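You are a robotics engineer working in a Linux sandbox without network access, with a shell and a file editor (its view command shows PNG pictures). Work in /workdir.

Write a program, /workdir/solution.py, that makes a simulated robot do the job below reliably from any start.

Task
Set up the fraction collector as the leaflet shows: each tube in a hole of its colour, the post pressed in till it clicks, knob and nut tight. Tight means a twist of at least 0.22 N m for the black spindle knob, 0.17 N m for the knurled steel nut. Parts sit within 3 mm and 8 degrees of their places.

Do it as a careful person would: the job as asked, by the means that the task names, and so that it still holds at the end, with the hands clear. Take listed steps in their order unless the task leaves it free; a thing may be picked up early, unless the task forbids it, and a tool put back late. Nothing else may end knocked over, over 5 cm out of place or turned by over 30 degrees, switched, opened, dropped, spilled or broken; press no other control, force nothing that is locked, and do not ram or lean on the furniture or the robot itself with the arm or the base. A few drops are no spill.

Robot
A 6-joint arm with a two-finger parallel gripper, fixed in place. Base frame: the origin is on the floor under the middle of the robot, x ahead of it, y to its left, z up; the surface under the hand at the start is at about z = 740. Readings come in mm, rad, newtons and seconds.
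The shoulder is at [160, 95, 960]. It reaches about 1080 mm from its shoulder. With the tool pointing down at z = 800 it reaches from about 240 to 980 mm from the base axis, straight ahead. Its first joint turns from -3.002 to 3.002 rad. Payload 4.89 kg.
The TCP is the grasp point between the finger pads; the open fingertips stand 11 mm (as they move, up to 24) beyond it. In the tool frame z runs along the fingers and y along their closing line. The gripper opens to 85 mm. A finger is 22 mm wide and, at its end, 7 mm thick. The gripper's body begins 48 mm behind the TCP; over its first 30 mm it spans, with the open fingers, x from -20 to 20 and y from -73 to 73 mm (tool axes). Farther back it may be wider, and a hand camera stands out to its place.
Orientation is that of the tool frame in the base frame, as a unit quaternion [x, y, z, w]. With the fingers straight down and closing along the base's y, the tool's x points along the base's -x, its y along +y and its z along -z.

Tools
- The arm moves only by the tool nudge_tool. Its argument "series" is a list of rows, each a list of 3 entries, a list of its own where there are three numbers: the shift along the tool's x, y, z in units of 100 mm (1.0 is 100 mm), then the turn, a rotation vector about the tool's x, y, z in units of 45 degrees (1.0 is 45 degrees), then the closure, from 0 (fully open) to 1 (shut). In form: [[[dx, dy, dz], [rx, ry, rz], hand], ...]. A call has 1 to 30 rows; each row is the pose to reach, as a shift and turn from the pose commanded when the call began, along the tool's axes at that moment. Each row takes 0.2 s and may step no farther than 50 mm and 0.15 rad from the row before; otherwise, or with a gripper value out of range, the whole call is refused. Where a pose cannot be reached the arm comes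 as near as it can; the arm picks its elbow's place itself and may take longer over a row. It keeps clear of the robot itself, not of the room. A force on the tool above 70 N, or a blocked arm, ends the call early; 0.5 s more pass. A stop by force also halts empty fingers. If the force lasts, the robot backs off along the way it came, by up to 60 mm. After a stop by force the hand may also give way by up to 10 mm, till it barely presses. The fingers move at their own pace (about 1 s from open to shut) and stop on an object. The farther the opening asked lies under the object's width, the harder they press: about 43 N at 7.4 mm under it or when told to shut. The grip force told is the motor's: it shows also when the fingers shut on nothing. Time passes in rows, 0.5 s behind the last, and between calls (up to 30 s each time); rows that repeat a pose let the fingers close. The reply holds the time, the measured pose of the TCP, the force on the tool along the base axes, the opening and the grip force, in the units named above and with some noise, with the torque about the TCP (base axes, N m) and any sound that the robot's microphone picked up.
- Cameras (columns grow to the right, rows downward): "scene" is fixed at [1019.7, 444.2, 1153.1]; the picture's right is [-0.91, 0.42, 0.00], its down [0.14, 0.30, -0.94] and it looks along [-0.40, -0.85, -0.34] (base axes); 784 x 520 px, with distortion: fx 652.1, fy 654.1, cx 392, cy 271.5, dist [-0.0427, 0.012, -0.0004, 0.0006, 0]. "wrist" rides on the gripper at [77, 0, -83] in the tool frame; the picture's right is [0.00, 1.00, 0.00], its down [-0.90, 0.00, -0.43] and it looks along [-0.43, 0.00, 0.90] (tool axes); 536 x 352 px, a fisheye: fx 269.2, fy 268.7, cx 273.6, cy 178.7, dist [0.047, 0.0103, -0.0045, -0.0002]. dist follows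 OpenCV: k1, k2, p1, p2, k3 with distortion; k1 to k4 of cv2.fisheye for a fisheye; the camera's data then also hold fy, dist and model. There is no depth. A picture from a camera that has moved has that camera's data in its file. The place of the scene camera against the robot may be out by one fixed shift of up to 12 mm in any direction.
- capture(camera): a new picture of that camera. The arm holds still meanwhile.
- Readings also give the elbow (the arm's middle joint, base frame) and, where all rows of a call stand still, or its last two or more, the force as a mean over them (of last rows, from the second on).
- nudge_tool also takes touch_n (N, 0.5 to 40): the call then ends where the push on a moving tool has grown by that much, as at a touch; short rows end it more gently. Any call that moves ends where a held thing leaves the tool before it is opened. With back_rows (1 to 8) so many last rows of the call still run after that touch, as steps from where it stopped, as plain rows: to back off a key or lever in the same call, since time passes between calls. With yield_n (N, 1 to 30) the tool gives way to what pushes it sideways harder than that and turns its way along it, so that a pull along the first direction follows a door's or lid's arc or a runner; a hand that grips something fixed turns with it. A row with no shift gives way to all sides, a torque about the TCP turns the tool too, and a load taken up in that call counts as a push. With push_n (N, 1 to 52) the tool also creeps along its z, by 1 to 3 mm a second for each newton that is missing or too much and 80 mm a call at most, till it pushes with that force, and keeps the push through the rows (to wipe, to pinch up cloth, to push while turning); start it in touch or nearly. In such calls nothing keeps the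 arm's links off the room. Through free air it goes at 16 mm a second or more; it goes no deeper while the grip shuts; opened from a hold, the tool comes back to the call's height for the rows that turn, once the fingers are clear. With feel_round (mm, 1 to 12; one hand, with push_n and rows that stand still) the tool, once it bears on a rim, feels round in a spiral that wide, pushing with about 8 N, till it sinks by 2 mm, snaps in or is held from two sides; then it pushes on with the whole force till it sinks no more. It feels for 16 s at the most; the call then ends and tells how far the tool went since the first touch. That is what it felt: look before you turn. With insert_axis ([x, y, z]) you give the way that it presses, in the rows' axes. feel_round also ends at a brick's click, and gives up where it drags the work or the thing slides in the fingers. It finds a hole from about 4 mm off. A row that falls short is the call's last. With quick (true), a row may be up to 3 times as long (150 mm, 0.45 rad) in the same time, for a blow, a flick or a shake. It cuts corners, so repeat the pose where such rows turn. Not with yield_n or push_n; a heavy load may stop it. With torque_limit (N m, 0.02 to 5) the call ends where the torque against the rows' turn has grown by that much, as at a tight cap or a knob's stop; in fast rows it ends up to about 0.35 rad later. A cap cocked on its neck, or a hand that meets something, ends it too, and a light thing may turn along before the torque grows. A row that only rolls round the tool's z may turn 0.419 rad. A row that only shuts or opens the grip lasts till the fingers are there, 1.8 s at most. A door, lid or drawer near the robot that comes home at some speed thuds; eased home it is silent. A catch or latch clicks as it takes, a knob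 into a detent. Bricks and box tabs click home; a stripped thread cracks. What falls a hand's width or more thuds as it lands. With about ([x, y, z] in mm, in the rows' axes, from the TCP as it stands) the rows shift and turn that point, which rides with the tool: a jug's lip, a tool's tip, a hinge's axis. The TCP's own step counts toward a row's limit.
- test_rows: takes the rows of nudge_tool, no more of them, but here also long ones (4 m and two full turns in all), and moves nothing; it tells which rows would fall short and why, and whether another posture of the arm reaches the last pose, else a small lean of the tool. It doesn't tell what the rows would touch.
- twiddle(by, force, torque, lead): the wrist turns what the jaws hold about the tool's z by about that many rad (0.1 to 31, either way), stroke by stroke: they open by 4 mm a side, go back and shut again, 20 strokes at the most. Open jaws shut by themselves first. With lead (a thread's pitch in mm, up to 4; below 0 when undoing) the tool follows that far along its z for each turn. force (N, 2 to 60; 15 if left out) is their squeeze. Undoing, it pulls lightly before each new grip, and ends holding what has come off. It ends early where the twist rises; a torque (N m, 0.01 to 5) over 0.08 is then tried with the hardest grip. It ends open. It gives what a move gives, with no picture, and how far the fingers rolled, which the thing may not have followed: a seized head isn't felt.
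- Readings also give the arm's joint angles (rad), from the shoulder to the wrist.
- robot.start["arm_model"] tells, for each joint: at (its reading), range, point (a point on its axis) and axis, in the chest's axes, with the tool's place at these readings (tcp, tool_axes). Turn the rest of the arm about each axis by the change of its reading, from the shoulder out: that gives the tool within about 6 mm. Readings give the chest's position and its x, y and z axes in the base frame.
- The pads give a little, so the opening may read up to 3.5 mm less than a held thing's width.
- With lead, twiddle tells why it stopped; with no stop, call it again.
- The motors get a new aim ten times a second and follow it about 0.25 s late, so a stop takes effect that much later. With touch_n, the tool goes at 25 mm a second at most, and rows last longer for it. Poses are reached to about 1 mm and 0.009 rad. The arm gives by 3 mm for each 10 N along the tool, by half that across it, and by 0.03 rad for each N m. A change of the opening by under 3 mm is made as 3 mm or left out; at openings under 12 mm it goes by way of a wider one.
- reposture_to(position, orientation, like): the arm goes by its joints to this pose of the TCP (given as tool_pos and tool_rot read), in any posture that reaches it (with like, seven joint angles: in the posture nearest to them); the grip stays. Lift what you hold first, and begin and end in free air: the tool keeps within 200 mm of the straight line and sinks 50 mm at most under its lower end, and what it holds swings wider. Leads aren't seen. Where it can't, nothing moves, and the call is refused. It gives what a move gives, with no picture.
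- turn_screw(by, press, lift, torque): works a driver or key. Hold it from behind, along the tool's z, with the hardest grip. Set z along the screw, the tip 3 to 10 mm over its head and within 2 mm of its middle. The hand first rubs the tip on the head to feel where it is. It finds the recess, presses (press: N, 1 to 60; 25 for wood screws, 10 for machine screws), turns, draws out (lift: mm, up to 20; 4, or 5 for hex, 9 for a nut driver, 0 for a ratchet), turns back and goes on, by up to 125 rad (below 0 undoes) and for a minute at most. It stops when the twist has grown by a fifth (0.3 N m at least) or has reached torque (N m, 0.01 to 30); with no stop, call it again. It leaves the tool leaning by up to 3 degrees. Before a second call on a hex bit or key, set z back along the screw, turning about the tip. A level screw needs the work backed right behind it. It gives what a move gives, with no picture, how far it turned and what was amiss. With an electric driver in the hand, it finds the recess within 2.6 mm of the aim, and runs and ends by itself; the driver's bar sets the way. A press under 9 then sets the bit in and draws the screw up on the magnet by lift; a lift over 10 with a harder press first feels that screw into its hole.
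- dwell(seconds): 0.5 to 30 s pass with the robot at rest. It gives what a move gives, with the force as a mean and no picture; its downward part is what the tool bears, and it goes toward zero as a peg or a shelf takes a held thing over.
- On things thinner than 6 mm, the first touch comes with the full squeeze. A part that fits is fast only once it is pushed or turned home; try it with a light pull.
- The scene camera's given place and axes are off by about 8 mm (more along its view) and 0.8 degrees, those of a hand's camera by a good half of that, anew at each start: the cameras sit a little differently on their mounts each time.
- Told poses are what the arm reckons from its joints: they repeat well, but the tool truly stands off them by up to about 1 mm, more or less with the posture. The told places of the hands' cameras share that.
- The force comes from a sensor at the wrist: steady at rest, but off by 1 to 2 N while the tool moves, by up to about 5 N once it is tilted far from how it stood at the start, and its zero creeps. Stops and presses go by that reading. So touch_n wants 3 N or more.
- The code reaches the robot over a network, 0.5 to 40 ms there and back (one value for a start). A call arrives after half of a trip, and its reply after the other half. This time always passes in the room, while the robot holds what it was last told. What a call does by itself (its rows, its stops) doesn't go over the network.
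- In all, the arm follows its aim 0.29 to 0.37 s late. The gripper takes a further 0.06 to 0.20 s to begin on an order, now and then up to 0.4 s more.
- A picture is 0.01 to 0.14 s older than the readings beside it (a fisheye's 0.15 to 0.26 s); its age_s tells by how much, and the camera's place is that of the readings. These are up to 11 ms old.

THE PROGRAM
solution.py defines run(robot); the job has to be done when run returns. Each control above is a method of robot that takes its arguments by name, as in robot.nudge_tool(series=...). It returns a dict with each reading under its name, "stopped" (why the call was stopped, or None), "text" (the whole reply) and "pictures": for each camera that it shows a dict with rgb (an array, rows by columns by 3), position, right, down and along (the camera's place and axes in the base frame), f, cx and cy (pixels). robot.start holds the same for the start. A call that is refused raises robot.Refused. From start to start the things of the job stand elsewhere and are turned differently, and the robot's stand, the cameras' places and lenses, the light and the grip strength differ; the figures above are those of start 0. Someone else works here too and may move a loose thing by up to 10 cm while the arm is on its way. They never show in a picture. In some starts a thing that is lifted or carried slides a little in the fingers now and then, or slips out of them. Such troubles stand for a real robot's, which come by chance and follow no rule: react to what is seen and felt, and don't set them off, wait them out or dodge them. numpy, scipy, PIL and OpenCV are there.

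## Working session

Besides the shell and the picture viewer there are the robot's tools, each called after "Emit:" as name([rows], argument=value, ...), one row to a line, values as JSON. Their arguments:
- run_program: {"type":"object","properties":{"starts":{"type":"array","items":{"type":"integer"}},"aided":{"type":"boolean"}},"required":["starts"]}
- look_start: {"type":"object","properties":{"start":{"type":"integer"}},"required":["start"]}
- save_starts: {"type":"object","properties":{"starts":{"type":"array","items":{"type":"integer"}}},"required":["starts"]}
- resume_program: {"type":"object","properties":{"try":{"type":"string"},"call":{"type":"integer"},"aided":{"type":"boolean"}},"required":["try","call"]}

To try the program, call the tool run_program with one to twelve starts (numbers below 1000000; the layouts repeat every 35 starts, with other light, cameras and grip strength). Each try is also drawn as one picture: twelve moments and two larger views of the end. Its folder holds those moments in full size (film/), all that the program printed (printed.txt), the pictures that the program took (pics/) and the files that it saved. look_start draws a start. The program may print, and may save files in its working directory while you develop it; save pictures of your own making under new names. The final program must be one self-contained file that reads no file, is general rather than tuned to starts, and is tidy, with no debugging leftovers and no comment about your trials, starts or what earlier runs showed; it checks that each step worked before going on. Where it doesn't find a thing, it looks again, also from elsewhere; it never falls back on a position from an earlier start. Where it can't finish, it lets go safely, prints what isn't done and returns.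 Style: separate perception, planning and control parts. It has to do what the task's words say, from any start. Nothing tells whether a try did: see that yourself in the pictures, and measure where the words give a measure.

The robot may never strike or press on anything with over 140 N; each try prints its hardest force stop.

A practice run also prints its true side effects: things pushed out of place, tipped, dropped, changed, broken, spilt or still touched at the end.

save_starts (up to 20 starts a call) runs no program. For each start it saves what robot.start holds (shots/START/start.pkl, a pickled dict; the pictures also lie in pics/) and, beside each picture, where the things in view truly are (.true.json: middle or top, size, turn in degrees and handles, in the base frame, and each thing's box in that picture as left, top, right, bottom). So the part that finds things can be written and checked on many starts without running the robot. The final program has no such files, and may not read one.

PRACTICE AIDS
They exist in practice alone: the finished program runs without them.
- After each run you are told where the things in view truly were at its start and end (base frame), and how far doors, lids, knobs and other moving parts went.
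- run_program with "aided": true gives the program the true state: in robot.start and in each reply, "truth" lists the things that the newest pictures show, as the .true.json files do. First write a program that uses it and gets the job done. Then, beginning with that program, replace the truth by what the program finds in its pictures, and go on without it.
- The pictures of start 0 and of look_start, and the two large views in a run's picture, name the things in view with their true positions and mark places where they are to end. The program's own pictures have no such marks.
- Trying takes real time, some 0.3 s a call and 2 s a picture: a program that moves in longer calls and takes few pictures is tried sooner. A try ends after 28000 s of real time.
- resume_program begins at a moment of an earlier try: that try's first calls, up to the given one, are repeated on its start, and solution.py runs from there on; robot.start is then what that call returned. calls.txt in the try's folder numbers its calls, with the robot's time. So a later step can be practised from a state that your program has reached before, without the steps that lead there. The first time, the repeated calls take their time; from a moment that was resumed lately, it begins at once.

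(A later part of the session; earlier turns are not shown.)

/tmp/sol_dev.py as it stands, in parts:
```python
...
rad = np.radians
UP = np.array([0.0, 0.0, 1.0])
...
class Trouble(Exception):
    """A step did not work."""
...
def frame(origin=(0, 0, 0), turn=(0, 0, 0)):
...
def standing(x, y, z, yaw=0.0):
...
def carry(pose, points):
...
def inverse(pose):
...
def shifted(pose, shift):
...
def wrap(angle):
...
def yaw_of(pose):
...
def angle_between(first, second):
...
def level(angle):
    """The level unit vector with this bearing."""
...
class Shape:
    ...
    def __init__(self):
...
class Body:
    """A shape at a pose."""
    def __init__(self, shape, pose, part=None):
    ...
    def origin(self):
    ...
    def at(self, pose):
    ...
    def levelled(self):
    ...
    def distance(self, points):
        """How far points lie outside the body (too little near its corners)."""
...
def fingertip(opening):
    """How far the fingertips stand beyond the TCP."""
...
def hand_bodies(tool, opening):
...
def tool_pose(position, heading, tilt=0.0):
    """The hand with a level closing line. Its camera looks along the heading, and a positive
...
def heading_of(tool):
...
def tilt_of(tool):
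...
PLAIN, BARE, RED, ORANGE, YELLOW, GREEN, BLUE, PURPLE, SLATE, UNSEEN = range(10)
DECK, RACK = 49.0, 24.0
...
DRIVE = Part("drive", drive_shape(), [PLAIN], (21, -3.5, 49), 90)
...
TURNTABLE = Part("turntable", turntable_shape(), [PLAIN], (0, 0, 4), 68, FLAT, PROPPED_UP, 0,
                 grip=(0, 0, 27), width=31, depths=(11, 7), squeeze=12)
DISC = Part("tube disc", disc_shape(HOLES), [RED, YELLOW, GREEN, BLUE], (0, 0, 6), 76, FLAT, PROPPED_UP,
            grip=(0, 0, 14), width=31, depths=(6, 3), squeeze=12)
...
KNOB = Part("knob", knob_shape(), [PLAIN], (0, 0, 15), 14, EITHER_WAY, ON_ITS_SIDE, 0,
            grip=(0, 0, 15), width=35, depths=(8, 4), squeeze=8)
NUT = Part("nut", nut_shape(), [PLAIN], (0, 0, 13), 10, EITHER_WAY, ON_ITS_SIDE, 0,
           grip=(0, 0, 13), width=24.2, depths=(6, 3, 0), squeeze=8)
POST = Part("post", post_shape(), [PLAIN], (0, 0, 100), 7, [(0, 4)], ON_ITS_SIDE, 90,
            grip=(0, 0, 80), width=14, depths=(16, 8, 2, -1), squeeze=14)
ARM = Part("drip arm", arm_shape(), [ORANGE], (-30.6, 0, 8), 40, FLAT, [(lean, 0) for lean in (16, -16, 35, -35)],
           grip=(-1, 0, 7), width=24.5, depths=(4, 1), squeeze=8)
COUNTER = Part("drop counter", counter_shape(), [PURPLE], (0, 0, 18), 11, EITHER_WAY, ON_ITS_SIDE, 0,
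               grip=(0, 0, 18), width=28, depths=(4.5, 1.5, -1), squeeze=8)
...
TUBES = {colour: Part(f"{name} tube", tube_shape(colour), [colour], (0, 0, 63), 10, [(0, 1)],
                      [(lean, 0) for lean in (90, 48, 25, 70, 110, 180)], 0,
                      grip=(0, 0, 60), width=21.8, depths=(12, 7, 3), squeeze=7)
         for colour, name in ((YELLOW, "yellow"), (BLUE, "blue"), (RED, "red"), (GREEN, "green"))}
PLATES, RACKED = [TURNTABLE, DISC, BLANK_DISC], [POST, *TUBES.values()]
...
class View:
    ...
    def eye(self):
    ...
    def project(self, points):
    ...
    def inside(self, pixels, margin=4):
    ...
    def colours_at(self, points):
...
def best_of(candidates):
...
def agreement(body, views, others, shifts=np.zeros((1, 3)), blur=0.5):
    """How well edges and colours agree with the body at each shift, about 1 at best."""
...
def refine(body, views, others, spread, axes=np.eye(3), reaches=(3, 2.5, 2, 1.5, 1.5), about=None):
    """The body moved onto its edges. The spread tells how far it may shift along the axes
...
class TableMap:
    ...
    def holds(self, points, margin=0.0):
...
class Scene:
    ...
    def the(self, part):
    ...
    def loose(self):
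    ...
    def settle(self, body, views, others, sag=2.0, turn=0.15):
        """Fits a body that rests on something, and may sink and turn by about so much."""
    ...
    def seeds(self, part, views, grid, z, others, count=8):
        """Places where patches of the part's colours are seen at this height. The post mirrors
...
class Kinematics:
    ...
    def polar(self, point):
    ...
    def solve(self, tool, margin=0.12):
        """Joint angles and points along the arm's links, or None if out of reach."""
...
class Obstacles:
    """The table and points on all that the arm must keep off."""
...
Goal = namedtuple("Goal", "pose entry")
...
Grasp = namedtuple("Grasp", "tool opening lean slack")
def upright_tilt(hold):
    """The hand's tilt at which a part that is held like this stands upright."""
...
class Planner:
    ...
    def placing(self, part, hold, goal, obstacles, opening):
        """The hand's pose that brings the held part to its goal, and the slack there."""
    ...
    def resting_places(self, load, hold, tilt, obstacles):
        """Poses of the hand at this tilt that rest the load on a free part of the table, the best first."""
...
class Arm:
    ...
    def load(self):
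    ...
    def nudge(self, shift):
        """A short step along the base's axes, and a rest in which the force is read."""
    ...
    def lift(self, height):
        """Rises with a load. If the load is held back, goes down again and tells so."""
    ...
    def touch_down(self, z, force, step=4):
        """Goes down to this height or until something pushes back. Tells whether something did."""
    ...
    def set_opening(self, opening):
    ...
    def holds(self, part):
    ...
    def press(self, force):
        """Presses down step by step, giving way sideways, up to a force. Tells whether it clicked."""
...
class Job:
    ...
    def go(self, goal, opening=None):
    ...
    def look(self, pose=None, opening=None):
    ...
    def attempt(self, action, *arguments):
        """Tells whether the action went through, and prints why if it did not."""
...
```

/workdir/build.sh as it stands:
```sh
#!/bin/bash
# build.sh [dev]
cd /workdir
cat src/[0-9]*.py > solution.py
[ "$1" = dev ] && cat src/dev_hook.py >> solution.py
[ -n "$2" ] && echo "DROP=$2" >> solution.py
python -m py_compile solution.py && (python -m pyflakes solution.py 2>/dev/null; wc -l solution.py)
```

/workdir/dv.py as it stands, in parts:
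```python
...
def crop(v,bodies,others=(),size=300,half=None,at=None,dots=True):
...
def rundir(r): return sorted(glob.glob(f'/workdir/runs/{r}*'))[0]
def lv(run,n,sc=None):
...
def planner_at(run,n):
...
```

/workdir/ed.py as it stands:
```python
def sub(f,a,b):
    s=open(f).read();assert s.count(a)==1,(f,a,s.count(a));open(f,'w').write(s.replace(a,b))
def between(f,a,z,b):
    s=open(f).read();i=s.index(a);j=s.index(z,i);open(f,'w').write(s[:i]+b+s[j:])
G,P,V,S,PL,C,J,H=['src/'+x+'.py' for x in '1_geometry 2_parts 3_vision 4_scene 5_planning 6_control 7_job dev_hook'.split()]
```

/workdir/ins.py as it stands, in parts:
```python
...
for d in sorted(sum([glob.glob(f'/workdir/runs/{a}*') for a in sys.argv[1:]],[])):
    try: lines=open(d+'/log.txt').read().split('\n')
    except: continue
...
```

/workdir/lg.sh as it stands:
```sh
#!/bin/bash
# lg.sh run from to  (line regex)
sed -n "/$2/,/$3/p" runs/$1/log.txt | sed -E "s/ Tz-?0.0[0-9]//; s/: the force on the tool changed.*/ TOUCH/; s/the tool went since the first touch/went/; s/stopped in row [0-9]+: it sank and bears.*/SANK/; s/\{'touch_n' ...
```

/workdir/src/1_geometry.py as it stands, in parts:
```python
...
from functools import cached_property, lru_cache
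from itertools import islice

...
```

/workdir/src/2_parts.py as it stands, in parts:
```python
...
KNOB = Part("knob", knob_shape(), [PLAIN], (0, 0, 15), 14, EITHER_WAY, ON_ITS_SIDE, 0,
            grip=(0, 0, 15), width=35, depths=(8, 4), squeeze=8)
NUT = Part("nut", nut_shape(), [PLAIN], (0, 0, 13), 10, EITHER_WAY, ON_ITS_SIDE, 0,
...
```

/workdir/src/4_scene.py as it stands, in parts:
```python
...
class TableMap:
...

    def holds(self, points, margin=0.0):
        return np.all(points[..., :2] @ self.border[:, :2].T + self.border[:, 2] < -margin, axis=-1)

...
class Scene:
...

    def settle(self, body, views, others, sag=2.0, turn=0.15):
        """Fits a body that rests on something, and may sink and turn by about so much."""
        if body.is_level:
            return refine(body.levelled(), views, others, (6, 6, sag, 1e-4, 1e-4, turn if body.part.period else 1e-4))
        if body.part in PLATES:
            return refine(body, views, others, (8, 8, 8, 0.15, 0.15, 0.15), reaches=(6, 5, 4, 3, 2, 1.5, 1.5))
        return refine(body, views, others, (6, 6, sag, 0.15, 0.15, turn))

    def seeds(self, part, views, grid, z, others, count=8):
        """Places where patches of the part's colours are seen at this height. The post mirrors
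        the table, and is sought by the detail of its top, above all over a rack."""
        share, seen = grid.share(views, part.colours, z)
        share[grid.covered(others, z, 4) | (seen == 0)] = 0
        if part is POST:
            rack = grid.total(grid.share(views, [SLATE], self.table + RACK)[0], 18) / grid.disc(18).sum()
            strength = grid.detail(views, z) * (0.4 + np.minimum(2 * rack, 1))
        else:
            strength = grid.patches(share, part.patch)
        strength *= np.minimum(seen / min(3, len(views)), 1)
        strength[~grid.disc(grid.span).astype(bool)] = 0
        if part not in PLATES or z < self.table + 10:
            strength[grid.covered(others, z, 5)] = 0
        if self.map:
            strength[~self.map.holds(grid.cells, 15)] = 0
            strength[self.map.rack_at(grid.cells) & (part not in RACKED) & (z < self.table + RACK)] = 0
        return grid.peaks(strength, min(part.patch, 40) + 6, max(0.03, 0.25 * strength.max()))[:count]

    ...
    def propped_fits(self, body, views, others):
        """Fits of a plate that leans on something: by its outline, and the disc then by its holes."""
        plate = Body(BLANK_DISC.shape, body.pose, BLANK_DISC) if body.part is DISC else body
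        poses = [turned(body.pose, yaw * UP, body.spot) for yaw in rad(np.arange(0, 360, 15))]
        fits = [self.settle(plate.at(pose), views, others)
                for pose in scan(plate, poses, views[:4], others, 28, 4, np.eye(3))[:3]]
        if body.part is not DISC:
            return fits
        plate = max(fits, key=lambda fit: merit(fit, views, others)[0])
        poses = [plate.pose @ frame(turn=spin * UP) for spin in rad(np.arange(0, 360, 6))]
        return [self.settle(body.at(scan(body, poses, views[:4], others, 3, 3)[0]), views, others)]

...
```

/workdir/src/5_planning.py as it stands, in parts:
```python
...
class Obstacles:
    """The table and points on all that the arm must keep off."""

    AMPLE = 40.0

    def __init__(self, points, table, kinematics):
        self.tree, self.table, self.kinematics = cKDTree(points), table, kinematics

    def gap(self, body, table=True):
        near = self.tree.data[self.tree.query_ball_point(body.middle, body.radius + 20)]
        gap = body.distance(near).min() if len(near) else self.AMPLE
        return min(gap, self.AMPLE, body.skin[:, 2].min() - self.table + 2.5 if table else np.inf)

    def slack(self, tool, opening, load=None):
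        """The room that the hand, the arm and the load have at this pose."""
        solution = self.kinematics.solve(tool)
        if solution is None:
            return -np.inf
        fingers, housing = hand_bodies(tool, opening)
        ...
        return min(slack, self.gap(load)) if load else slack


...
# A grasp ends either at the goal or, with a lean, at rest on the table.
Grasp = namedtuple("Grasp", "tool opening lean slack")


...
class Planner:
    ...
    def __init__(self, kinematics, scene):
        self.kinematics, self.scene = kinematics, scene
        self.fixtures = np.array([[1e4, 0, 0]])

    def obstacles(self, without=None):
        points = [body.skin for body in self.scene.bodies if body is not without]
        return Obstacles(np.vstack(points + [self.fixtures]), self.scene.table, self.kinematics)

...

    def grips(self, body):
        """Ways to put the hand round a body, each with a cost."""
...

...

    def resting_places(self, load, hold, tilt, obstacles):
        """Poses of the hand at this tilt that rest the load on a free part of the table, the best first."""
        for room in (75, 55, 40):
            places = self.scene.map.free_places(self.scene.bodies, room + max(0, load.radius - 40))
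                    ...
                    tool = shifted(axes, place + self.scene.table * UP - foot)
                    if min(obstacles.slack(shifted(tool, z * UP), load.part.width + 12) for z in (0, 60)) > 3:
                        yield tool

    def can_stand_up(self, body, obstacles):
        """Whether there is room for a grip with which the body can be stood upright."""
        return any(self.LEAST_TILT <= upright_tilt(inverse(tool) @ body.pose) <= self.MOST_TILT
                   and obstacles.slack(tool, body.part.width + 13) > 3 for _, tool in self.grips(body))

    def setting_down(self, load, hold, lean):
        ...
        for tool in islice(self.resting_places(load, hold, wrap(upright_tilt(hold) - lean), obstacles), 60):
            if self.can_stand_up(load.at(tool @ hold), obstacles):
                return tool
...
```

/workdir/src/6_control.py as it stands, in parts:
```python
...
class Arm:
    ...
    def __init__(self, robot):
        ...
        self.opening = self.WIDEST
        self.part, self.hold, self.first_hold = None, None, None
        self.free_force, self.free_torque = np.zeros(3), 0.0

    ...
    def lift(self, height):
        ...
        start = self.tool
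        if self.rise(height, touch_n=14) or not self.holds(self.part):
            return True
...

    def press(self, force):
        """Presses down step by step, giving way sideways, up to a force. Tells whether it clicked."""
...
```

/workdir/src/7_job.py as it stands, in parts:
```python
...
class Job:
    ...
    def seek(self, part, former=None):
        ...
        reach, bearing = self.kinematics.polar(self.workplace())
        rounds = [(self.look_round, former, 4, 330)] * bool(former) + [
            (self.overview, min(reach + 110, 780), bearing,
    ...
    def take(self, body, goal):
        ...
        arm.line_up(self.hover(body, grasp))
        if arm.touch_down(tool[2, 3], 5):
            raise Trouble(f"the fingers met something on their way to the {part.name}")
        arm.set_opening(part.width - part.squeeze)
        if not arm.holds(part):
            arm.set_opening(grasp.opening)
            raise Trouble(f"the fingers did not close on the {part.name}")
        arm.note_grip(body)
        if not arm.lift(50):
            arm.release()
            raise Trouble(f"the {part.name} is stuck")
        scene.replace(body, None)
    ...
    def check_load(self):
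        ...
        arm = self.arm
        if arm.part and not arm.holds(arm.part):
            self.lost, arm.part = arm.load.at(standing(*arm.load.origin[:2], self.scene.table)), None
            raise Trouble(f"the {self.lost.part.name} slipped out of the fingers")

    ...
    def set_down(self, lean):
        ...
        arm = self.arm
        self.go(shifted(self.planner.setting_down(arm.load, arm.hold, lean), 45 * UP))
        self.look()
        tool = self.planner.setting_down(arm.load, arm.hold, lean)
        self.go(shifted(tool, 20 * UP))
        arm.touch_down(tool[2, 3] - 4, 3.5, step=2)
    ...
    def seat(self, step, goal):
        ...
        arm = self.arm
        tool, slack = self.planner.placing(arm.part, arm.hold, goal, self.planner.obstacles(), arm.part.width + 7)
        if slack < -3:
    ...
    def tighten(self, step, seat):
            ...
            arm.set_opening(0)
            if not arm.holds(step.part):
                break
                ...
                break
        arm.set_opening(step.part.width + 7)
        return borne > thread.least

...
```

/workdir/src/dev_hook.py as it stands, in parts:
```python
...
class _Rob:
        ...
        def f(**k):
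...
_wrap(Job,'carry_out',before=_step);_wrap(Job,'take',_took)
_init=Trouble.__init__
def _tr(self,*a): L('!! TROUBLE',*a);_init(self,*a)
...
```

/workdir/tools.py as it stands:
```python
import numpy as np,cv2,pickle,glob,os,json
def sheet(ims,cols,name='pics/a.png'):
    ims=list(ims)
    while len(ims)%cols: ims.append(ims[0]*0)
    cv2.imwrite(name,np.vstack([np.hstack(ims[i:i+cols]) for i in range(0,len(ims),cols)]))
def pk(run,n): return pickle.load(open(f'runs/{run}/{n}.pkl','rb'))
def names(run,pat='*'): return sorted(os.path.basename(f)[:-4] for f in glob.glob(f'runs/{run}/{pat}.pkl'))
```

```bash
cd /workdir; cat > e3.py <<'E'
from ed import *
between(S,"    def settle(","    def seeds(",'''    def settle(self, body, views, others, sag=2.0, turn=0.15):
        """Fits a body that rests on something, and may sink and turn by about so much.
        Only the colours tell the disc's holes apart."""
        if body.is_level:
            fit = refine(body.levelled(), views, others, (6, 6, sag, 1e-4, 1e-4, turn if body.part.period else 1e-4))
        elif body.part in PLATES:
            fit = refine(body, views, others, (8, 8, 8, 0.15, 0.15, 0.15), reaches=(6, 5, 4, 3, 2, 1.5, 1.5))
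        else:
            fit = refine(body, views, others, (6, 6, sag, 0.15, 0.15, turn))
        if body.part is DISC:
            spun = [fit.at(fit.pose @ frame(turn=spin * UP)) for spin in rad(np.arange(0, 360, 45))]
            return max(spun, key=lambda disc: agreement(disc, views, others)[1][0])
        return fit

''')
sub(S,"for spin in rad(np.arange(0, 360, 6))]","for spin in rad(np.arange(0, 45, 3))]")
# planning
sub(PL,'''    """The table and points on all that the arm must keep off."""''','''    """The table, the drive, and points on all that the arm must keep off."""''')
sub(PL,'''    def __init__(self, points, table, kinematics):
        self.tree, self.table, self.kinematics = cKDTree(points), table, kinematics

    def gap(self, body, table=True):
        near = self.tree.data[self.tree.query_ball_point(body.middle, body.radius + 20)]
        gap = body.distance(near).min() if len(near) else self.AMPLE
        return min(gap, self.AMPLE, body.skin[:, 2].min() - self.table + 2.5 if table else np.inf)
''','''    def __init__(self, points, table, drive, kinematics):
        self.tree, self.table, self.drive, self.kinematics = cKDTree(points), table, drive, kinematics

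    def gap(self, body):
        near, skin = self.tree.data[self.tree.query_ball_point(body.middle, body.radius + 20)], body.skin
        gap = body.distance(near).min() if len(near) else self.AMPLE
        low = skin[skin[:, 2] < self.table + DECK + 10]
        if self.drive and len(low):
            gap = min(gap, self.drive.distance(low).min())
        return min(gap, self.AMPLE, skin[:, 2].min() - self.table + 2.5)
''')
sub(PL,"return Obstacles(np.vstack(points + [self.fixtures]), self.scene.table, self.kinematics)","return Obstacles(np.vstack(points + [self.fixtures]), self.scene.table, self.scene.the(DRIVE), self.kinematics)")
sub(PL,'''Grasp = namedtuple("Grasp", "tool opening lean slack")
''','''Grasp = namedtuple("Grasp", "tool width opening lean slack")


def by_its_ends(hold):
    return abs(hold[1, 2]) > 0.7
''')
sub(PL,"        self.fixtures = np.array([[1e4, 0, 0]])\n","        self.fixtures = np.array([[1e4, 0, 0]])\n        self.blocked = []\n")
between(PL,"    def grips(","    def resting_places(",'''    def handles(self, body):
        """Where a body can be held: a cost, a point, the width there, depths and headings.
        One that lies on its side can also be held lower down, or by its ends."""
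        part, grip = body.part, carry(body.pose, body.part.grip)
        both_ways = np.arctan2(body.pose[1, 2], body.pose[0, 2]) + np.array([0, np.pi])
        if part is ARM or part is POST and body.is_level:
            yield 0, grip, part.width, part.depths, yaw_of(body.pose) + rad(np.arange(0, 360, min(part.period, 180)))
        else:
            yield 0, grip, part.width, part.depths, self.headings(grip) if body.is_level else both_ways
        if abs(body.pose[2, 2]) < 0.4 and part is not ARM:
            length = 2 * body.centre[2]
            for share in (0.5, 0.2) if part in RACKED else ():
                yield 6, carry(body.pose, share * length * UP), part.width, part.depths, both_ways
            for aside in (0, -5, 5) if length < 75 else ():
                yield 10, body.middle + aside * level(both_ways[0] + np.pi / 2), length, (4, 0), both_ways + np.pi / 2

    def grips(self, body):
        """Ways to put the hand round a body: a cost, the hand's pose and the width between the fingers."""
        for cost, point, width, depths, headings in self.handles(body):
            bearing = self.kinematics.polar(point)[1]
            for tilt, heading, (rank, depth) in product(self.TILTS, headings, enumerate(depths)):
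                axes = tool_pose((0, 0, 0), heading, tilt)
                tool = shifted(axes, point - (fingertip(width) - depth) * axes[:3, 2])
                blocked = sum(np.abs(tool - other)[:3, 3].max() < 10 and angle_between(tool, other) < rad(10)
                              for other in self.blocked)
                yield cost + 4 * abs(tilt) + 0.4 * abs(wrap(heading - bearing)) + 0.8 * rank + 15 * blocked, tool, width

    def endings(self, part, hold, far):
        """What a grasp can end in: None for the goal, or a lean at rest on the table; with a cost."""
        if by_its_ends(hold):
            yield 22, np.pi / 2
            return
        tilt = upright_tilt(hold)
        if abs(tilt) < (rad(1.5) if part in (KNOB, NUT) else rad(46)):
            yield 4 * abs(tilt), None
        if self.LEAST_TILT <= tilt <= self.MOST_TILT and (far or abs(tilt) > rad(5)):
            yield 8 + 3 * abs(tilt - rad(12)), 0.0
        for lean in rad([lean for lean, _ in part.rare_rests if 60 < lean < 100][:1]):
            resting_tilt = wrap(tilt - np.sign(tilt) * lean)
            if abs(tilt) > rad(56) and self.LEAST_TILT <= resting_tilt <= self.MOST_TILT:
                yield 22 + 3 * abs(resting_tilt - rad(12)), np.sign(tilt) * lean

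    def grasp(self, body, goal, hand):
        """The best way to take the body on its way to the goal, staying with the hand's turn if that will do."""
        part, obstacles, own = body.part, self.obstacles(without=body), body.skin
        far = self.kinematics.polar(body.origin)[0] > 780
        there = np.linalg.norm((hand[:3, 3] - body.spot)[:2]) < 60
        options = [(cost + extra - 1.5 * (there and angle_between(tool, hand) < rad(6)), tool, width, lean)
                   for cost, tool, width in self.grips(body)
                   if all(self.kinematics.solve(shifted(tool, z * UP)) for z in (0, 55))
                   for extra, lean in self.endings(part, inverse(tool) @ body.pose, far)]
        at_goal, rated = {}, []
        for cost, tool, width, lean in sorted(options, key=lambda item: item[0]):
            if rated and best_of(rated)[0] > -cost:
                break
            hold = inverse(tool) @ body.pose
            for extra, opening in ((0, width + 13), (1, width + 8)):
                slack = min(obstacles.slack(shifted(tool, z * UP), opening) for z in (0, 25, 55))
                slack = min(slack, 3 * hand_bodies(tool, opening)[0].distance(own).min() + 1)
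                if lean is None and slack > -5:
                    key = tuple(np.round(10 * hold[:3] if part.period else 10 * hold[:3, 2:]).ravel())
                    if key not in at_goal:
                        at_goal[key] = self.placing(part, hold, goal, obstacles, width + 7)[1]
                    slack = min(slack, at_goal[key] + 2)
                lack = max(0, 8 - slack) * 0.4 + max(0, self.ENOUGH - slack) * 4
                rated.append((-cost - extra - lack, Grasp(tool, width, opening, lean, slack)))
        grasp = best_of(rated)[1]
        if grasp is None or grasp.slack < -4:
            raise Trouble(f"there is no room to take the {part.name}")
        return grasp

''')
between(PL,"    def resting_places(","        for room in",'''    def resting_places(self, load, hold, tilt, opening, obstacles):
        """Poses of the hand at this tilt that rest the load on a free part of the table, the best first."""
''')
sub(PL,"load.part.width + 12) for z in (0, 60))","opening) for z in (0, 60))")
between(PL,"        return any(self.LEAST_TILT <= upright_tilt(inverse","            if self.can_stand_up",'''        holds = ((inverse(tool) @ body.pose, tool, width) for _, tool, width in self.grips(body))
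        return any(not by_its_ends(hold) and self.LEAST_TILT <= upright_tilt(hold) <= self.MOST_TILT
                   and obstacles.slack(tool, width + 13) > 3 for hold, tool, width in holds)

    def setting_down(self, load, hold, lean, opening):
        """The hand's pose that rests the load at this lean, if possible where it is easy to take again."""
        obstacles, tools = self.obstacles(), []
        tilt = 0.0 if by_its_ends(hold) else wrap(upright_tilt(hold) - lean)
        for tool in islice(self.resting_places(load, hold, tilt, opening, obstacles), 60):
''')
sub(G,"from itertools import islice","from itertools import islice, product")
# control
sub(C,"self.part, self.hold, self.first_hold = None, None, None","self.part, self.width, self.hold, self.first_hold = None, None, None, None")
sub(C,"or not self.holds(self.part):","or not self.holds():")
between(C,"    def holds(","    def press(",'''    def holds(self):
        return self.width - 4.5 < self.reading["grip_width"] < self.width + 3 and self.reading["grip_force"] > 4

    def grip(self, body, width):
        """Closes the fingers on a body, which they draw to their middle. Tells whether they hold it."""
        self.width = width
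        self.set_opening(width - body.part.squeeze)
        if self.holds():
            hold = inverse(self.tool) @ body.pose
            middle = carry(hold, body.centre if by_its_ends(hold) else body.part.grip)
            self.part = body.part
            self.hold = self.first_hold = shifted(hold, (0, -middle[1], 0))
        return self.holds()

    def release(self, margin=7):
        self.part = None
        self.set_opening(self.width + margin)

''')
# job
between(J,"        if arm.touch_down(tool[2, 3], 5):","        if not arm.lift(50):",'''        if arm.touch_down(tool[2, 3], 5):
            self.planner.blocked.append(tool)
            raise Trouble(f"the fingers met something on their way to the {part.name}")
        if not arm.grip(body, grasp.width):
            arm.set_opening(grasp.opening)
            self.planner.blocked.append(tool)
            raise Trouble(f"the fingers did not close on the {part.name}")
''')
sub(J,'''        if arm.part and not arm.holds(arm.part):
            self.lost, arm.part = arm.load.at(standing(*arm.load.origin[:2], self.scene.table)), None
''','''        if arm.part and not arm.holds():
            self.lost, arm.part = arm.load, None
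''')
sub(J,"(self.look_round, former, 4, 330)","(self.look_round, former, 4, 280)")
sub(J,'''        self.go(shifted(self.planner.setting_down(arm.load, arm.hold, lean), 45 * UP))
        self.look()
        tool = self.planner.setting_down(arm.load, arm.hold, lean)
''','''        self.go(shifted(self.planner.setting_down(arm.load, arm.hold, lean, arm.width + 12), 45 * UP))
        self.look()
        tool = self.planner.setting_down(arm.load, arm.hold, lean, arm.width + 12)
''')
sub(J,"self.planner.obstacles(), arm.part.width + 7)","self.planner.obstacles(), arm.width + 7)")
sub(J,"if not arm.holds(step.part):","if not arm.holds():")
sub(J,"        arm.set_opening(step.part.width + 7)\n","        arm.release()\n")
# dev: go on after a failed step in drop tests
sub(H,"_init=Trouble.__init__","""_co=Job.carry_out
def _carry(s,st):
    try: _co(s,st)
    except Trouble:
        if not DROP or st.part in (TURNTABLE,DISC,POST,ARM,COUNTER): raise
        print('SKIPPED',st.part.name);s.attempt(s.let_go)
Job.carry_out=_carry
_init=Trouble.__init__""")
E
python e3.py; ./build.sh dev; export OMP_NUM_THREADS=1; cat > t27.py <<'E'
from dv import *
for run,n,part,pose in (('026_start2',64,KNOB,None),('026_start73',106,TUBES[RED],None),('026_start71',None,TUBES[BLUE],None)):
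    if n is None: n=max(int(f[-7:-4]) for f in glob.glob(rundir(run)+'/v*.pkl'))
    v,sc,pl=planner_at(run,n)
    b=[b for b in sc.loose() if b.part is part and (part is KNOB or not b.is_level)][0]
    t=time.time()
    try:
        g=pl.grasp(b,Goal(standing(*sc.the(DISC).origin),30),v.tool)
        print(run,b.middle,g.tool[:3,3],np.degrees([heading_of(g.tool),tilt_of(g.tool)]),g[1:],time.time()-t)
    except Trouble as e: print(run,b.middle,e)
E
python t27.py;  W=140 ./lg.sh 026_start73 "STEP knob" "STEP yellow" | grep -B3 "met some" | cut -c1-140
```

```text
2141 solution.py
026_start2 [ 376.745 -544.232  750.351] [ 368.755 -536.297  761.849] [-44.804  36.   ] (35, 48, np.float64(-1.5707963267948966), np.float64(1.9047666704865378)) 3.2925031185150146
026_start73 [608.23  641.88  750.938] [613.319 647.265 762.274] [ 46.618 -12.   ] (np.float64(71.6), np.float64(84.6), 1.5707963267948966, np.float64(2.105817445666503)) 3.5917067527770996
026_start71 [398.491 365.076 751.73 ] [393.98  359.198 763.066] [52.495 12.   ] (np.float64(71.6), np.float64(84.6), 1.5707963267948966, np.float64(11.432311646563335)) 3.980419158935547
 grasp knob(128.1,670.8,22.4 y180.0 l180) 127.0,659.6,22.9 h84 t36.0 o48 -1.5707963267948966 slack 2.1 2.7s
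 .150 n3 126.9,660.0,62.3 h84 t35.9 F[-0.8 0.6 0.5] Tz-0.10 w47.6/0
 .151 T5 n12 127.1,660.4,24.0 h84 t35.9 F[-0.9 0.2 2.5] w47.6/0 stopped in row 12 TOUCH
!! TROUBLE the fingers met something on their way to the knob
--
 grasp knob(128.0,670.5,22.5 y180.0 l180) 126.9,659.3,23.0 h84 t36.0 o48 -1.5707963267948966 slack 2.1 2.6s
 .156 n3 126.6,659.7,61.8 h84 t36.2 F[-0.9 1.2 0.9] Tz-0.12 w47.6/0
 .157 T5 n12 126.8,658.8,24.0 h84 t36.2 F[-0.8 0.5 1.6] w47.6/0 stopped in row 12 TOUCH
!! TROUBLE the fingers met something on their way to the knob
```

```bash
cd /workdir; cat > e4.py <<'E'
from ed import *
between(PL,"    def grips(","    def endings(",'''    def grips(self, body):
        """Ways to put the hand round a body: a cost, the hand's pose and the width between the fingers.
        Slanting fingers whose corner would touch the table are moved up along their tips' edge."""
        for cost, point, width, depths, headings in self.handles(body):
            bearing = self.kinematics.polar(point)[1]
            for tilt, heading, (rank, depth) in product(self.TILTS, headings, enumerate(depths)):
                axes = tool_pose((0, 0, 0), heading, tilt)
                edge, along = axes[:3, 0] * np.sign(axes[2, 0]), axes[:3, 2]
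                corner = point + depth * along - 11 * edge
                aside = np.clip((self.scene.table + 2 - corner[2]) / edge[2], 0, 6) if tilt else 0
                tool = shifted(axes, point + (depth - fingertip(width)) * along + aside * edge)
                blocked = sum(np.abs(tool - other)[:3, 3].max() < 10 and angle_between(tool, other) < rad(10)
                              for other in self.blocked)
                yield cost + 4 * abs(tilt) + 0.4 * abs(wrap(heading - bearing)) + 0.8 * rank + 15 * blocked, tool, width

''')
sub(P,"width=35, depths=(8, 4),","width=35, depths=(8, 4, 1),")
sub(J,'''            self.planner.blocked.append(tool)
            raise Trouble(f"the fingers met something on their way to the {part.name}")
''','''            arm.nudge(1.5 * UP)
        if arm.tool[2, 3] > tool[2, 3] + 4:
            self.planner.blocked.append(tool)
            raise Trouble(f"the fingers met something on their way to the {part.name}")
''')
E
python e4.py; ./build.sh dev "{'*':.25,'turntable':.5,'tube disc':.6,'knob':.7,'nut':1,'post':.6,'drip arm':.7,'drop counter':.8,'drip cup':1}"; python t27.py
```

```text
2148 solution.py
026_start2 [ 376.745 -544.232  750.351] [ 369.492 -537.029  763.628] [135.196 -48.   ] (35, 48, np.float64(1.5707963267948966), np.float64(4.955902278948088)) 5.8499627113342285
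026_start73 [608.23  641.88  750.938] [613.319 647.265 762.274] [ 46.618 -12.   ] (np.float64(71.6), np.float64(84.6), 1.5707963267948966, np.float64(2.105817445666503)) 3.5060715675354004
026_start71 [398.491 365.076 751.73 ] [393.98  359.198 763.066] [52.495 12.   ] (np.float64(71.6), np.float64(84.6), 1.5707963267948966, np.float64(11.432311646563335)) 5.063376426696777
```

Emit:
run_program(starts=[73,71,2,4])

```text
start 73: the program ran to its end; ended at 2625 s after 956 calls; force stops 0; side effects: none; picture: runs/028_start73/film.png
truly, at the start (base frame, mm): collector drive middle [415.0, 655.0, 802.0], turned -45.0 degrees; silver turntable middle [234.0, 778.0, 758.0], turned -45.0 degrees; black tube disc middle [484.0, 349.0, 750.0], turned -148.0 degrees; red collection tube middle [-15.0, 715.0, 775.0], turned -123.0 degrees; red collection tube middle [810.0, 550.0, 775.0], turned -43.0 degrees; green collection tube middle [57.0, 759.0, 775.0], turned -153.0 degrees; green collection tube middle [713.0, 435.0, 775.0], turned -132.0 degrees; green collection tube middle [327.0, 574.0, 775.0], turned 161.0 degrees; yellow collection tube middle [721.0, 582.0, 775.0], turned -96.0 degrees; blue collection tube middle [73.0, 910.0, 775.0], turned -138.0 degrees; blue collection tube middle [488.0, 757.0, 775.0], turned -124.0 degrees; orange drip arm middle [112.0, 549.0, 746.0], turned 41.0 degrees; purple drop counter middle [185.0, 672.0, 752.0], turned 100.0 degrees; steel drip cup middle [185.0, 993.0, 765.0], turned 94.0 degrees; black spindle knob middle [68.0, 669.0, 751.0], turned -154.0 degrees; square post middle [181.0, 909.0, 802.0], turned -45.0 degrees
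truly, at the end (base frame, mm): collector drive middle [415.0, 655.0, 802.0], turned -45.0 degrees; silver turntable middle [403.0, 672.0, 814.0], turned -125.0 degrees; black tube disc middle [403.0, 672.0, 842.0], turned -45.0 degrees; red collection tube middle [-15.0, 715.0, 775.0], turned -123.0 degrees; red collection tube middle [445.0, 713.0, 835.0], turned -71.0 degrees; green collection tube middle [362.0, 713.0, 835.0], turned -177.0 degrees; green collection tube middle [346.0, 671.0, 835.0], turned -99.0 degrees; green collection tube middle [404.0, 729.0, 835.0], turned 116.0 degrees; yellow collection tube middle [362.0, 632.0, 835.0], turned -70.0 degrees; blue collection tube middle [444.0, 631.0, 835.0], turned -168.0 degrees; blue collection tube middle [404.0, 613.0, 835.0], turned 151.0 degrees; orange drip arm middle [482.0, 652.0, 889.0], turned -45.0 degrees; purple drop counter middle [284.0, 573.0, 752.0], turned -159.0 degrees; steel drip cup middle [185.0, 993.0, 765.0], turned 94.0 degrees; black spindle knob middle [403.0, 672.0, 863.0], turned 108.0 degrees; square post middle [503.0, 630.0, 848.0], turned -45.0 degrees
Trouble: the turntable slipped out of the fingers.
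Trouble: the tube disc slipped out of the fingers.
Trouble: the knob slipped out of the fingers.
Trouble: the knob sat askew in the fingers.
Trouble: the red tube slipped out of the fingers.
Trouble: there is no room to set the red tube down.
Trouble: there is no room to set the red tube down.
Trouble: there is no room to set the red tube down.
Trouble: there is no room to set the red tube down.
SKIPPED red tube
Trouble: there is no room to set the red tube down.
Trouble: the nut slipped out of the fingers.
Trouble: there is no room to take the nut.
Trouble: the nut was not found.
Trouble: the nut was not found.
Trouble: the nut was not found.
SKIPPED nut
Trouble: the fingers met something on their way to the drop counter.
Trouble: the drop counter slipped out of the fingers.
Trouble: there is no room to set the drop counter down.
Trouble: there is no room to set the drop counter down.
Trouble: there is no room to set the drop counter down.
Trouble: the drop counter could not be fitted.
Trouble: there is no room to set the drop counter down.
Not done: drop counter, drip cup

start 71: the program ran to its end; ended at 2716 s after 886 calls; force stops 0; side effects: none; picture: runs/028_start71/film.png
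truly, at the start (base frame, mm): collector drive middle [486.0, 443.0, 802.0], turned -45.0 degrees; silver turntable middle [271.0, 522.0, 758.0], turned -133.0 degrees; black tube disc middle [573.0, 116.0, 750.0], turned -167.0 degrees; red collection tube middle [274.0, 716.0, 775.0], turned 135.0 degrees; red collection tube middle [583.0, 515.0, 775.0], turned 55.0 degrees; green collection tube middle [372.0, 590.0, 775.0], turned -174.0 degrees; green collection tube middle [909.0, 410.0, 775.0], turned -116.0 degrees; green collection tube middle [472.0, 805.0, 775.0], turned -84.0 degrees; yellow collection tube middle [828.0, 405.0, 775.0], turned 121.0 degrees; blue collection tube middle [268.0, 770.0, 775.0], turned 39.0 degrees; blue collection tube middle [398.0, 270.0, 775.0], turned -43.0 degrees; orange drip arm middle [297.0, 341.0, 746.0], turned -103.0 degrees; purple drop counter middle [168.0, 728.0, 752.0], turned -140.0 degrees; steel drip cup middle [100.0, 643.0, 765.0], turned -132.0 degrees; black spindle knob middle [342.0, 218.0, 751.0], turned 4.0 degrees; square post middle [166.0, 590.0, 802.0], turned -48.0 degrees
truly, at the end (base frame, mm): collector drive middle [485.0, 443.0, 802.0], turned -45.0 degrees; silver turntable middle [474.0, 460.0, 814.0], turned -147.0 degrees; black tube disc middle [474.0, 459.0, 842.0], turned -45.0 degrees; red collection tube middle [515.0, 501.0, 835.0], turned 140.0 degrees; red collection tube middle [532.0, 459.0, 835.0], turned 55.0 degrees; green collection tube middle [473.0, 517.0, 835.0], turned 156.0 degrees; green collection tube middle [433.0, 499.0, 835.0], turned -87.0 degrees; green collection tube middle [448.0, 659.0, 751.0], turned 45.0 degrees; yellow collection tube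 middle [433.0, 418.0, 835.0], turned -177.0 degrees; blue collection tube middle [515.0, 419.0, 835.0], turned 7.0 degrees; blue collection tube middle [475.0, 401.0, 835.0], turned -180.0 degrees; orange drip arm middle [552.0, 439.0, 890.0], turned -45.0 degrees; purple drop counter middle [531.0, 459.0, 898.0], turned 179.0 degrees; steel drip cup middle [536.0, 578.0, 765.0], turned -28.0 degrees; black spindle knob middle [474.0, 459.0, 863.0], turned -70.0 degrees; square post middle [574.0, 418.0, 848.0], turned -45.0 degrees
Trouble: the tube disc slipped out of the fingers.
Trouble: the knob slipped out of the fingers.
Trouble: the blue tube slipped out of the fingers.
Trouble: the green tube slipped out of the fingers.
Trouble: the green tube was not found.
Trouble: the green tube was not found.
Trouble: the green tube was not found.
Trouble: the green tube was not found.
Trouble: the green tube was not found.
Trouble: the green tube was not found.
SKIPPED green tube
Trouble: the nut slipped out of the fingers.
Trouble: the nut slipped out of the fingers.
Trouble: the drop counter slipped out of the fingers.
Trouble: the drip cup slipped out of the fingers.
Trouble: there is no room to take the drip cup.
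Trouble: there is no room to take the drip cup.
Trouble: there is no room to take the drip cup.
Trouble: there is no room to take the drip cup.
SKIPPED drip cup
All is set up.

start 2: the program ran to its end; ended at 3718 s after 1340 calls; force stops 0; side effects: fc knob on the floor; fc post was dropped, not set down; fc table was dropped, not set down; fc rack was dropped, not set down; fc arm was dropped, not set down; picture: runs/028_start2/film.png
truly, at the start (base frame, mm): collector drive middle [514.0, -556.0, 802.0], turned -135.0 degrees; silver turntable middle [637.0, -375.0, 758.0], turned -135.0 degrees; black tube disc middle [272.0, -685.0, 750.0], turned 93.0 degrees; red collection tube middle [527.0, -207.0, 775.0], turned 106.0 degrees; red collection tube middle [403.0, -943.0, 775.0], turned 143.0 degrees; green collection tube middle [853.0, -493.0, 775.0], turned -137.0 degrees; green collection tube middle [328.0, -885.0, 775.0], turned 154.0 degrees; green collection tube middle [764.0, -244.0, 775.0], turned -176.0 degrees; yellow collection tube middle [566.0, -679.0, 775.0], turned -92.0 degrees; blue collection tube middle [837.0, -365.0, 775.0], turned -18.0 degrees; blue collection tube middle [616.0, -645.0, 775.0], turned -66.0 degrees; orange drip arm middle [380.0, -476.0, 746.0], turned 34.0 degrees; purple drop counter middle [468.0, -401.0, 752.0], turned -35.0 degrees; steel drip cup middle [791.0, -180.0, 765.0], turned -134.0 degrees; black spindle knob middle [448.0, -302.0, 751.0], turned 127.0 degrees; square post middle [767.0, -343.0, 802.0], turned -135.0 degrees
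truly, at the end (base frame, mm): collector drive middle [514.0, -556.0, 802.0], turned -135.0 degrees; silver turntable middle [530.0, -545.0, 814.0], turned -155.0 degrees; black tube disc middle [530.0, -545.0, 842.0], turned -134.0 degrees; red collection tube middle [575.0, -234.0, 751.0], turned 66.0 degrees; red collection tube middle [532.0, -603.0, 835.0], turned 137.0 degrees; green collection tube middle [588.0, -544.0, 835.0], turned 179.0 degrees; green collection tube middle [529.0, -486.0, 835.0], turned -179.0 degrees; green collection tube middle [570.0, -503.0, 835.0], turned 158.0 degrees; yellow collection tube middle [685.0, -503.0, 773.0], turned -44.0 degrees; blue collection tube middle [491.0, -586.0, 835.0], turned -39.0 degrees; blue collection tube middle [473.0, -546.0, 835.0], turned -68.0 degrees; orange drip arm middle [510.0, -623.0, 890.0], turned -135.0 degrees; steel drip cup middle [791.0, -180.0, 765.0], turned -134.0 degrees; square post middle [489.0, -644.0, 848.0], turned -135.0 degrees; knurled steel nut middle [489.0, -644.0, 905.0], turned 152.0 degrees
Trouble: the turntable slipped out of the fingers.
Trouble: the tube disc slipped out of the fingers.
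Trouble: the knob slipped out of the fingers.
Trouble: the knob was not found.
Trouble: the knob was not found.
Trouble: the knob was not found.
Trouble: the knob was not found.
SKIPPED knob
Trouble: the yellow tube slipped out of the fingers.
Trouble: the yellow tube was not found.
Trouble: the yellow tube was not found.
Trouble: the yellow tube was not found.
Trouble: the yellow tube was not found.
Trouble: the yellow tube was not found.
SKIPPED yellow tube
Trouble: the blue tube slipped out of the fingers.
Trouble: the red tube slipped out of the fingers.
Trouble: the red tube slipped out of the fingers.
Trouble: there is no room to set the red tube down.
Trouble: there is no room to set the red tube down.
Trouble: there is no room to set the red tube down.
Trouble: there is no room to set the red tube down.
SKIPPED red tube
Trouble: there is no room to set the red tube down.
Trouble: the green tube slipped out of the fingers.
Trouble: the post slipped out of the fingers.
Trouble: the drip arm slipped out of the fingers.
Trouble: the nut slipped out of the fingers.
Trouble: the drop counter slipped out of the fingers.
Trouble: the drop counter was not found.
Trouble: the drop counter was not found.
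Trouble: the drop counter was not found.
Trouble: the drop counter was not found.
Trouble: the drop counter was not found.
Trouble: the drop counter could not be fitted.
Not done: drop counter, drip cup

start 4: the program ran to its end; ended at 1902 s after 731 calls; force stops 0; side effects: none; picture: runs/028_start4/film.png
truly, at the start (base frame, mm): collector drive middle [698.0, 372.0, 802.0], turned -45.0 degrees; silver turntable middle [519.0, 510.0, 758.0], turned -47.0 degrees; black tube disc middle [751.0, 109.0, 750.0], turned 48.0 degrees; red collection tube middle [557.0, 758.0, 775.0], turned 47.0 degrees; red collection tube middle [857.0, 209.0, 775.0], turned 165.0 degrees; green collection tube middle [439.0, 259.0, 775.0], turned 56.0 degrees; green collection tube middle [809.0, 270.0, 775.0], turned -62.0 degrees; green collection tube middle [670.0, 697.0, 775.0], turned -147.0 degrees; yellow collection tube middle [904.0, 176.0, 775.0], turned 178.0 degrees; blue collection tube middle [641.0, 661.0, 775.0], turned -83.0 degrees; blue collection tube middle [847.0, 419.0, 775.0], turned -175.0 degrees; orange drip arm middle [566.0, 207.0, 746.0], turned -44.0 degrees; purple drop counter middle [418.0, 425.0, 752.0], turned 20.0 degrees; steel drip cup middle [248.0, 534.0, 765.0], turned 157.0 degrees; black spindle knob middle [606.0, 268.0, 751.0], turned -3.0 degrees; square post middle [449.0, 684.0, 802.0], turned -43.0 degrees
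truly, at the end (base frame, mm): collector drive middle [698.0, 372.0, 802.0], turned -45.0 degrees; silver turntable middle [686.0, 388.0, 814.0], turned -73.0 degrees; black tube disc middle [686.0, 389.0, 842.0], turned -45.0 degrees; red collection tube middle [483.0, 356.0, 751.0], turned -50.0 degrees; red collection tube middle [744.0, 389.0, 835.0], turned -180.0 degrees; green collection tube middle [646.0, 430.0, 835.0], turned 57.0 degrees; green collection tube middle [686.0, 446.0, 835.0], turned -46.0 degrees; green collection tube middle [628.0, 388.0, 835.0], turned 109.0 degrees; yellow collection tube middle [645.0, 348.0, 835.0], turned -163.0 degrees; blue collection tube middle [728.0, 348.0, 835.0], turned -105.0 degrees; blue collection tube middle [686.0, 330.0, 835.0], turned 170.0 degrees; orange drip arm middle [764.0, 369.0, 889.0], turned -45.0 degrees; purple drop counter middle [743.0, 389.0, 895.0], turned -30.0 degrees; steel drip cup middle [743.0, 390.0, 912.0], turned 134.0 degrees; black spindle knob middle [686.0, 389.0, 863.0], turned -30.0 degrees; square post middle [786.0, 347.0, 848.0], turned -45.0 degrees
Trouble: the turntable slipped out of the fingers.
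Trouble: the tube disc slipped out of the fingers.
Trouble: the red tube slipped out of the fingers.
Trouble: the red tube is not yet the right way up.
Trouble: there is no room to set the red tube down.
Trouble: there is no room to set the red tube down.
Trouble: there is no room to set the red tube down.
SKIPPED red tube
Trouble: there is no room to set the red tube down.
Trouble: the green tube slipped out of the fingers.
Trouble: the drip arm slipped out of the fingers.
Trouble: there is no room to take the nut.
Trouble: there is no room to take the nut.
Trouble: there is no room to take the nut.
Trouble: the nut slipped out of the fingers.
Trouble: there is no room to take the nut.
SKIPPED nut
Trouble: the drop counter slipped out of the fingers.
Trouble: the drip cup slipped out of the fingers.
All is set up.
```

```bash
cd /workdir; for s in 73 2 4; do W=150 ./lg.sh 028_start$s "STEP" "xxx" | grep -B60 -m1 "no room to set" | grep -E "grasp|held|set_down|TROUBLE" | tail -5; echo; done;  W=150 ./lg.sh 028_start73 "STEP drop" "xxx" | grep -B60 -m1 "no room to set" | grep -E "grasp|held|set_down|TROUBLE" | tail -4; W=150 ./lg.sh 028_start4 "STEP red" "xxx" | grep -B160 -m1 "not yet the right" | grep -E "grasp|set_down|TROUBLE" | uniq | tail -14
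```

```text
 grasp red tube(457.3,487.4,28.3 y-164.8 l99) 514.2,503.9,31.1 h16 t0.0 o35 1.5707963267948966 slack 10.8 1.6s
 grasp red tube(577.2,523.1,11.9 y-56.0 l91) 556.5,517.1,27.7 h16 t36.0 o35 0.0 slack 5.4 2.6s
 grasp red tube(576.0,523.8,12.4 y-59.4 l91) 554.9,517.2,27.7 h17 t36.0 o35 0.0 slack 5.4 2.3s
 set_down 0.0
!! TROUBLE there is no room to set the red tube down

!! TROUBLE the red tube slipped out of the fingers
 grasp red tube(583.6,-327.5,11.4 y149.3 l91) 591.4,-348.2,26.9 h110 t36.0 o35 0.0 slack 5.3 2.4s
 grasp red tube(583.8,-327.2,12.8 y-177.2 l92) 589.4,-342.9,25.8 h110 t36.0 o35 0.0 slack 4.3 2.3s
 set_down 0.0
!! TROUBLE there is no room to set the red tube down

 grasp red tube(515.2,384.6,11.4 y-35.8 l90) 469.3,345.9,28.4 h40 t0.0 o35 -1.5707963267948966 slack 8.7 0.7s
 grasp red tube(515.1,383.9,11.4 y32.4 l91) 498.4,370.2,27.2 h39 t36.0 o35 0.0 slack 5.4 0.7s
 grasp red tube(515.2,384.4,12.3 y48.9 l92) 498.0,370.1,27.2 h40 t36.0 o35 0.0 slack 5.2 0.6s
 set_down 0.0
!! TROUBLE there is no room to set the red tube down

 grasp drop counter(291.5,571.2,23.9 y180.0 l180) 279.8,575.9,25.3 h158 t-48.0 o41 1.5707963267948966 slack 5.0 2.3s
 set_down 1.5707963267948966
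 held 0.58 d [-0.6 0. -1.3] a7.5
!! TROUBLE there is no room to set the drop counter down
 set_down 1.5707963267948966
 grasp red tube(464.8,388.1,13.1 y-143.9 l91) 514.7,329.0,24.4 h-50 t-55.0 o30 None slack 2.8 3.6s
 grasp red tube(560.8,387.8,10.2 y-141.4 l90) 514.8,349.3,27.8 h40 t0.0 o35 -1.5707963267948966 slack 8.0 1.4s
 grasp red tube(556.5,300.9,10.0 y128.2 l89) 510.9,353.6,25.5 h131 t-48.0 o35 None slack 4.4 0.6s
 grasp red tube(475.4,395.9,8.1 y-55.4 l88) 513.8,349.8,27.9 h130 t0.0 o35 -1.5707963267948966 slack 6.6 1.6s
 grasp red tube(476.1,396.0,11.2 y34.0 l90) 514.1,349.6,28.5 h129 t0.0 o35 -1.5707963267948966 slack 6.7 0.9s
 set_down -1.5707963267948966
 grasp red tube(514.5,383.6,11.1 y-58.4 l90) 468.6,345.0,28.5 h40 t0.0 o35 -1.5707963267948966 slack 8.7 0.5s
 grasp red tube(515.1,383.6,12.2 y19.0 l91) 469.2,345.0,27.9 h40 t0.0 o35 -1.5707963267948966 slack 8.1 0.5s
 set_down -1.5707963267948966
 grasp red tube(515.4,384.0,12.0 y-41.9 l90) 469.7,345.1,29.2 h40 t0.0 o35 -1.5707963267948966 slack 9.4 0.6s
 grasp red tube(515.2,383.2,11.6 y-4.1 l91) 469.3,344.6,27.9 h40 t0.0 o35 -1.5707963267948966 slack 8.1 0.7s
 set_down -1.5707963267948966
!! TROUBLE the red tube is not yet the right way up
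```

```bash
cd /workdir; export OMP_NUM_THREADS=1; cat > where.py <<'E'
# where.py run "trouble text" x y z : crops of the views before the first such trouble that show the point
from dv import *
def before(run,text,count=30):
    L=open(rundir(run)+'/log.txt').read().split(text)[0];return [int(x) for x in re.findall(r'^ view (\d+)',L,re.M)][-count:]
def crops(run,text,p,k=4,half=60,size=240):
    out=[];p=np.array(p,float)
    V=[lv(run,n)[0] for n in before(run,text)]
    V=[v for v in V if v.inside(v.project(p),15) and v.colours_at(p[None])[0]!=UNSEEN]
    for v in sorted(V,key=lambda v:np.linalg.norm(v.eye-p))[:k]:
        im=crop(v,[Body(NUT.shape,np.eye(4),NUT)],size=size,half=half*270/np.linalg.norm(v.eye-p),at=p,dots=False);cv2.putText(im,str(v.n),(3,14),0,.5,(0,255,255));out.append(im)
    return out+[np.zeros((size,size,3),np.uint8)]*(k-len(out))
E
cat > t27.py <<'E'
from where import *
ims=crops('028_start71','green tube was not found',(448,659,751),3,90)+crops('028_start2','yellow tube was not found',(685,-503,773),3,90)+crops('028_start71','no room to take the drip cup',(536,578,765),3,90)
for run,t in (('028_start73','no room to take the nut'),('028_start4','no room to take the nut')):
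    L=open(rundir(run)+'/log.txt').read().split(t)[0];m=re.findall(r'nut\(([-\d.]+),([-\d.]+),([-\d.]+)[^)]*\)',L)[-1];print(m,re.findall(r'.*nut\(.*',L)[-3:])
    ims+=crops(run,t,np.array(m,float)+(0,0,740),3,70)
sheet(ims,6)
E
python t27.py
```

```text
('13.0', '1171.1', '-0.4') [' search nut nut(13.0,1169.8,-2.4 y0.0) 0.27 5s', ' search nut nut(13.0,1171.1,-0.4 y-0.0) 0.32 1s', ' inspected nut(13.0,1169.8,-2.4 y0.0) -> nut(13.0,1171.1,-0.4 y-0.0)']
('785.8', '472.7', '12.5') [' inspected nut(791.7,472.5,-0.9 y0.0) -> nut(786.5,473.4,11.1 y47.8 l89)', ' grasp nut(786.5,473.4,11.1 y47.8 l89) 793.4,479.6,28.9 h-138 t-12.0 o37 -1.5707963267948966 slack -3.6 4.8s', ' confirm [186, 187] 0.41 nut(785.8,472.7,12.5 y-136.3 l91) d [-0.7 -0.7  1.4]']
```

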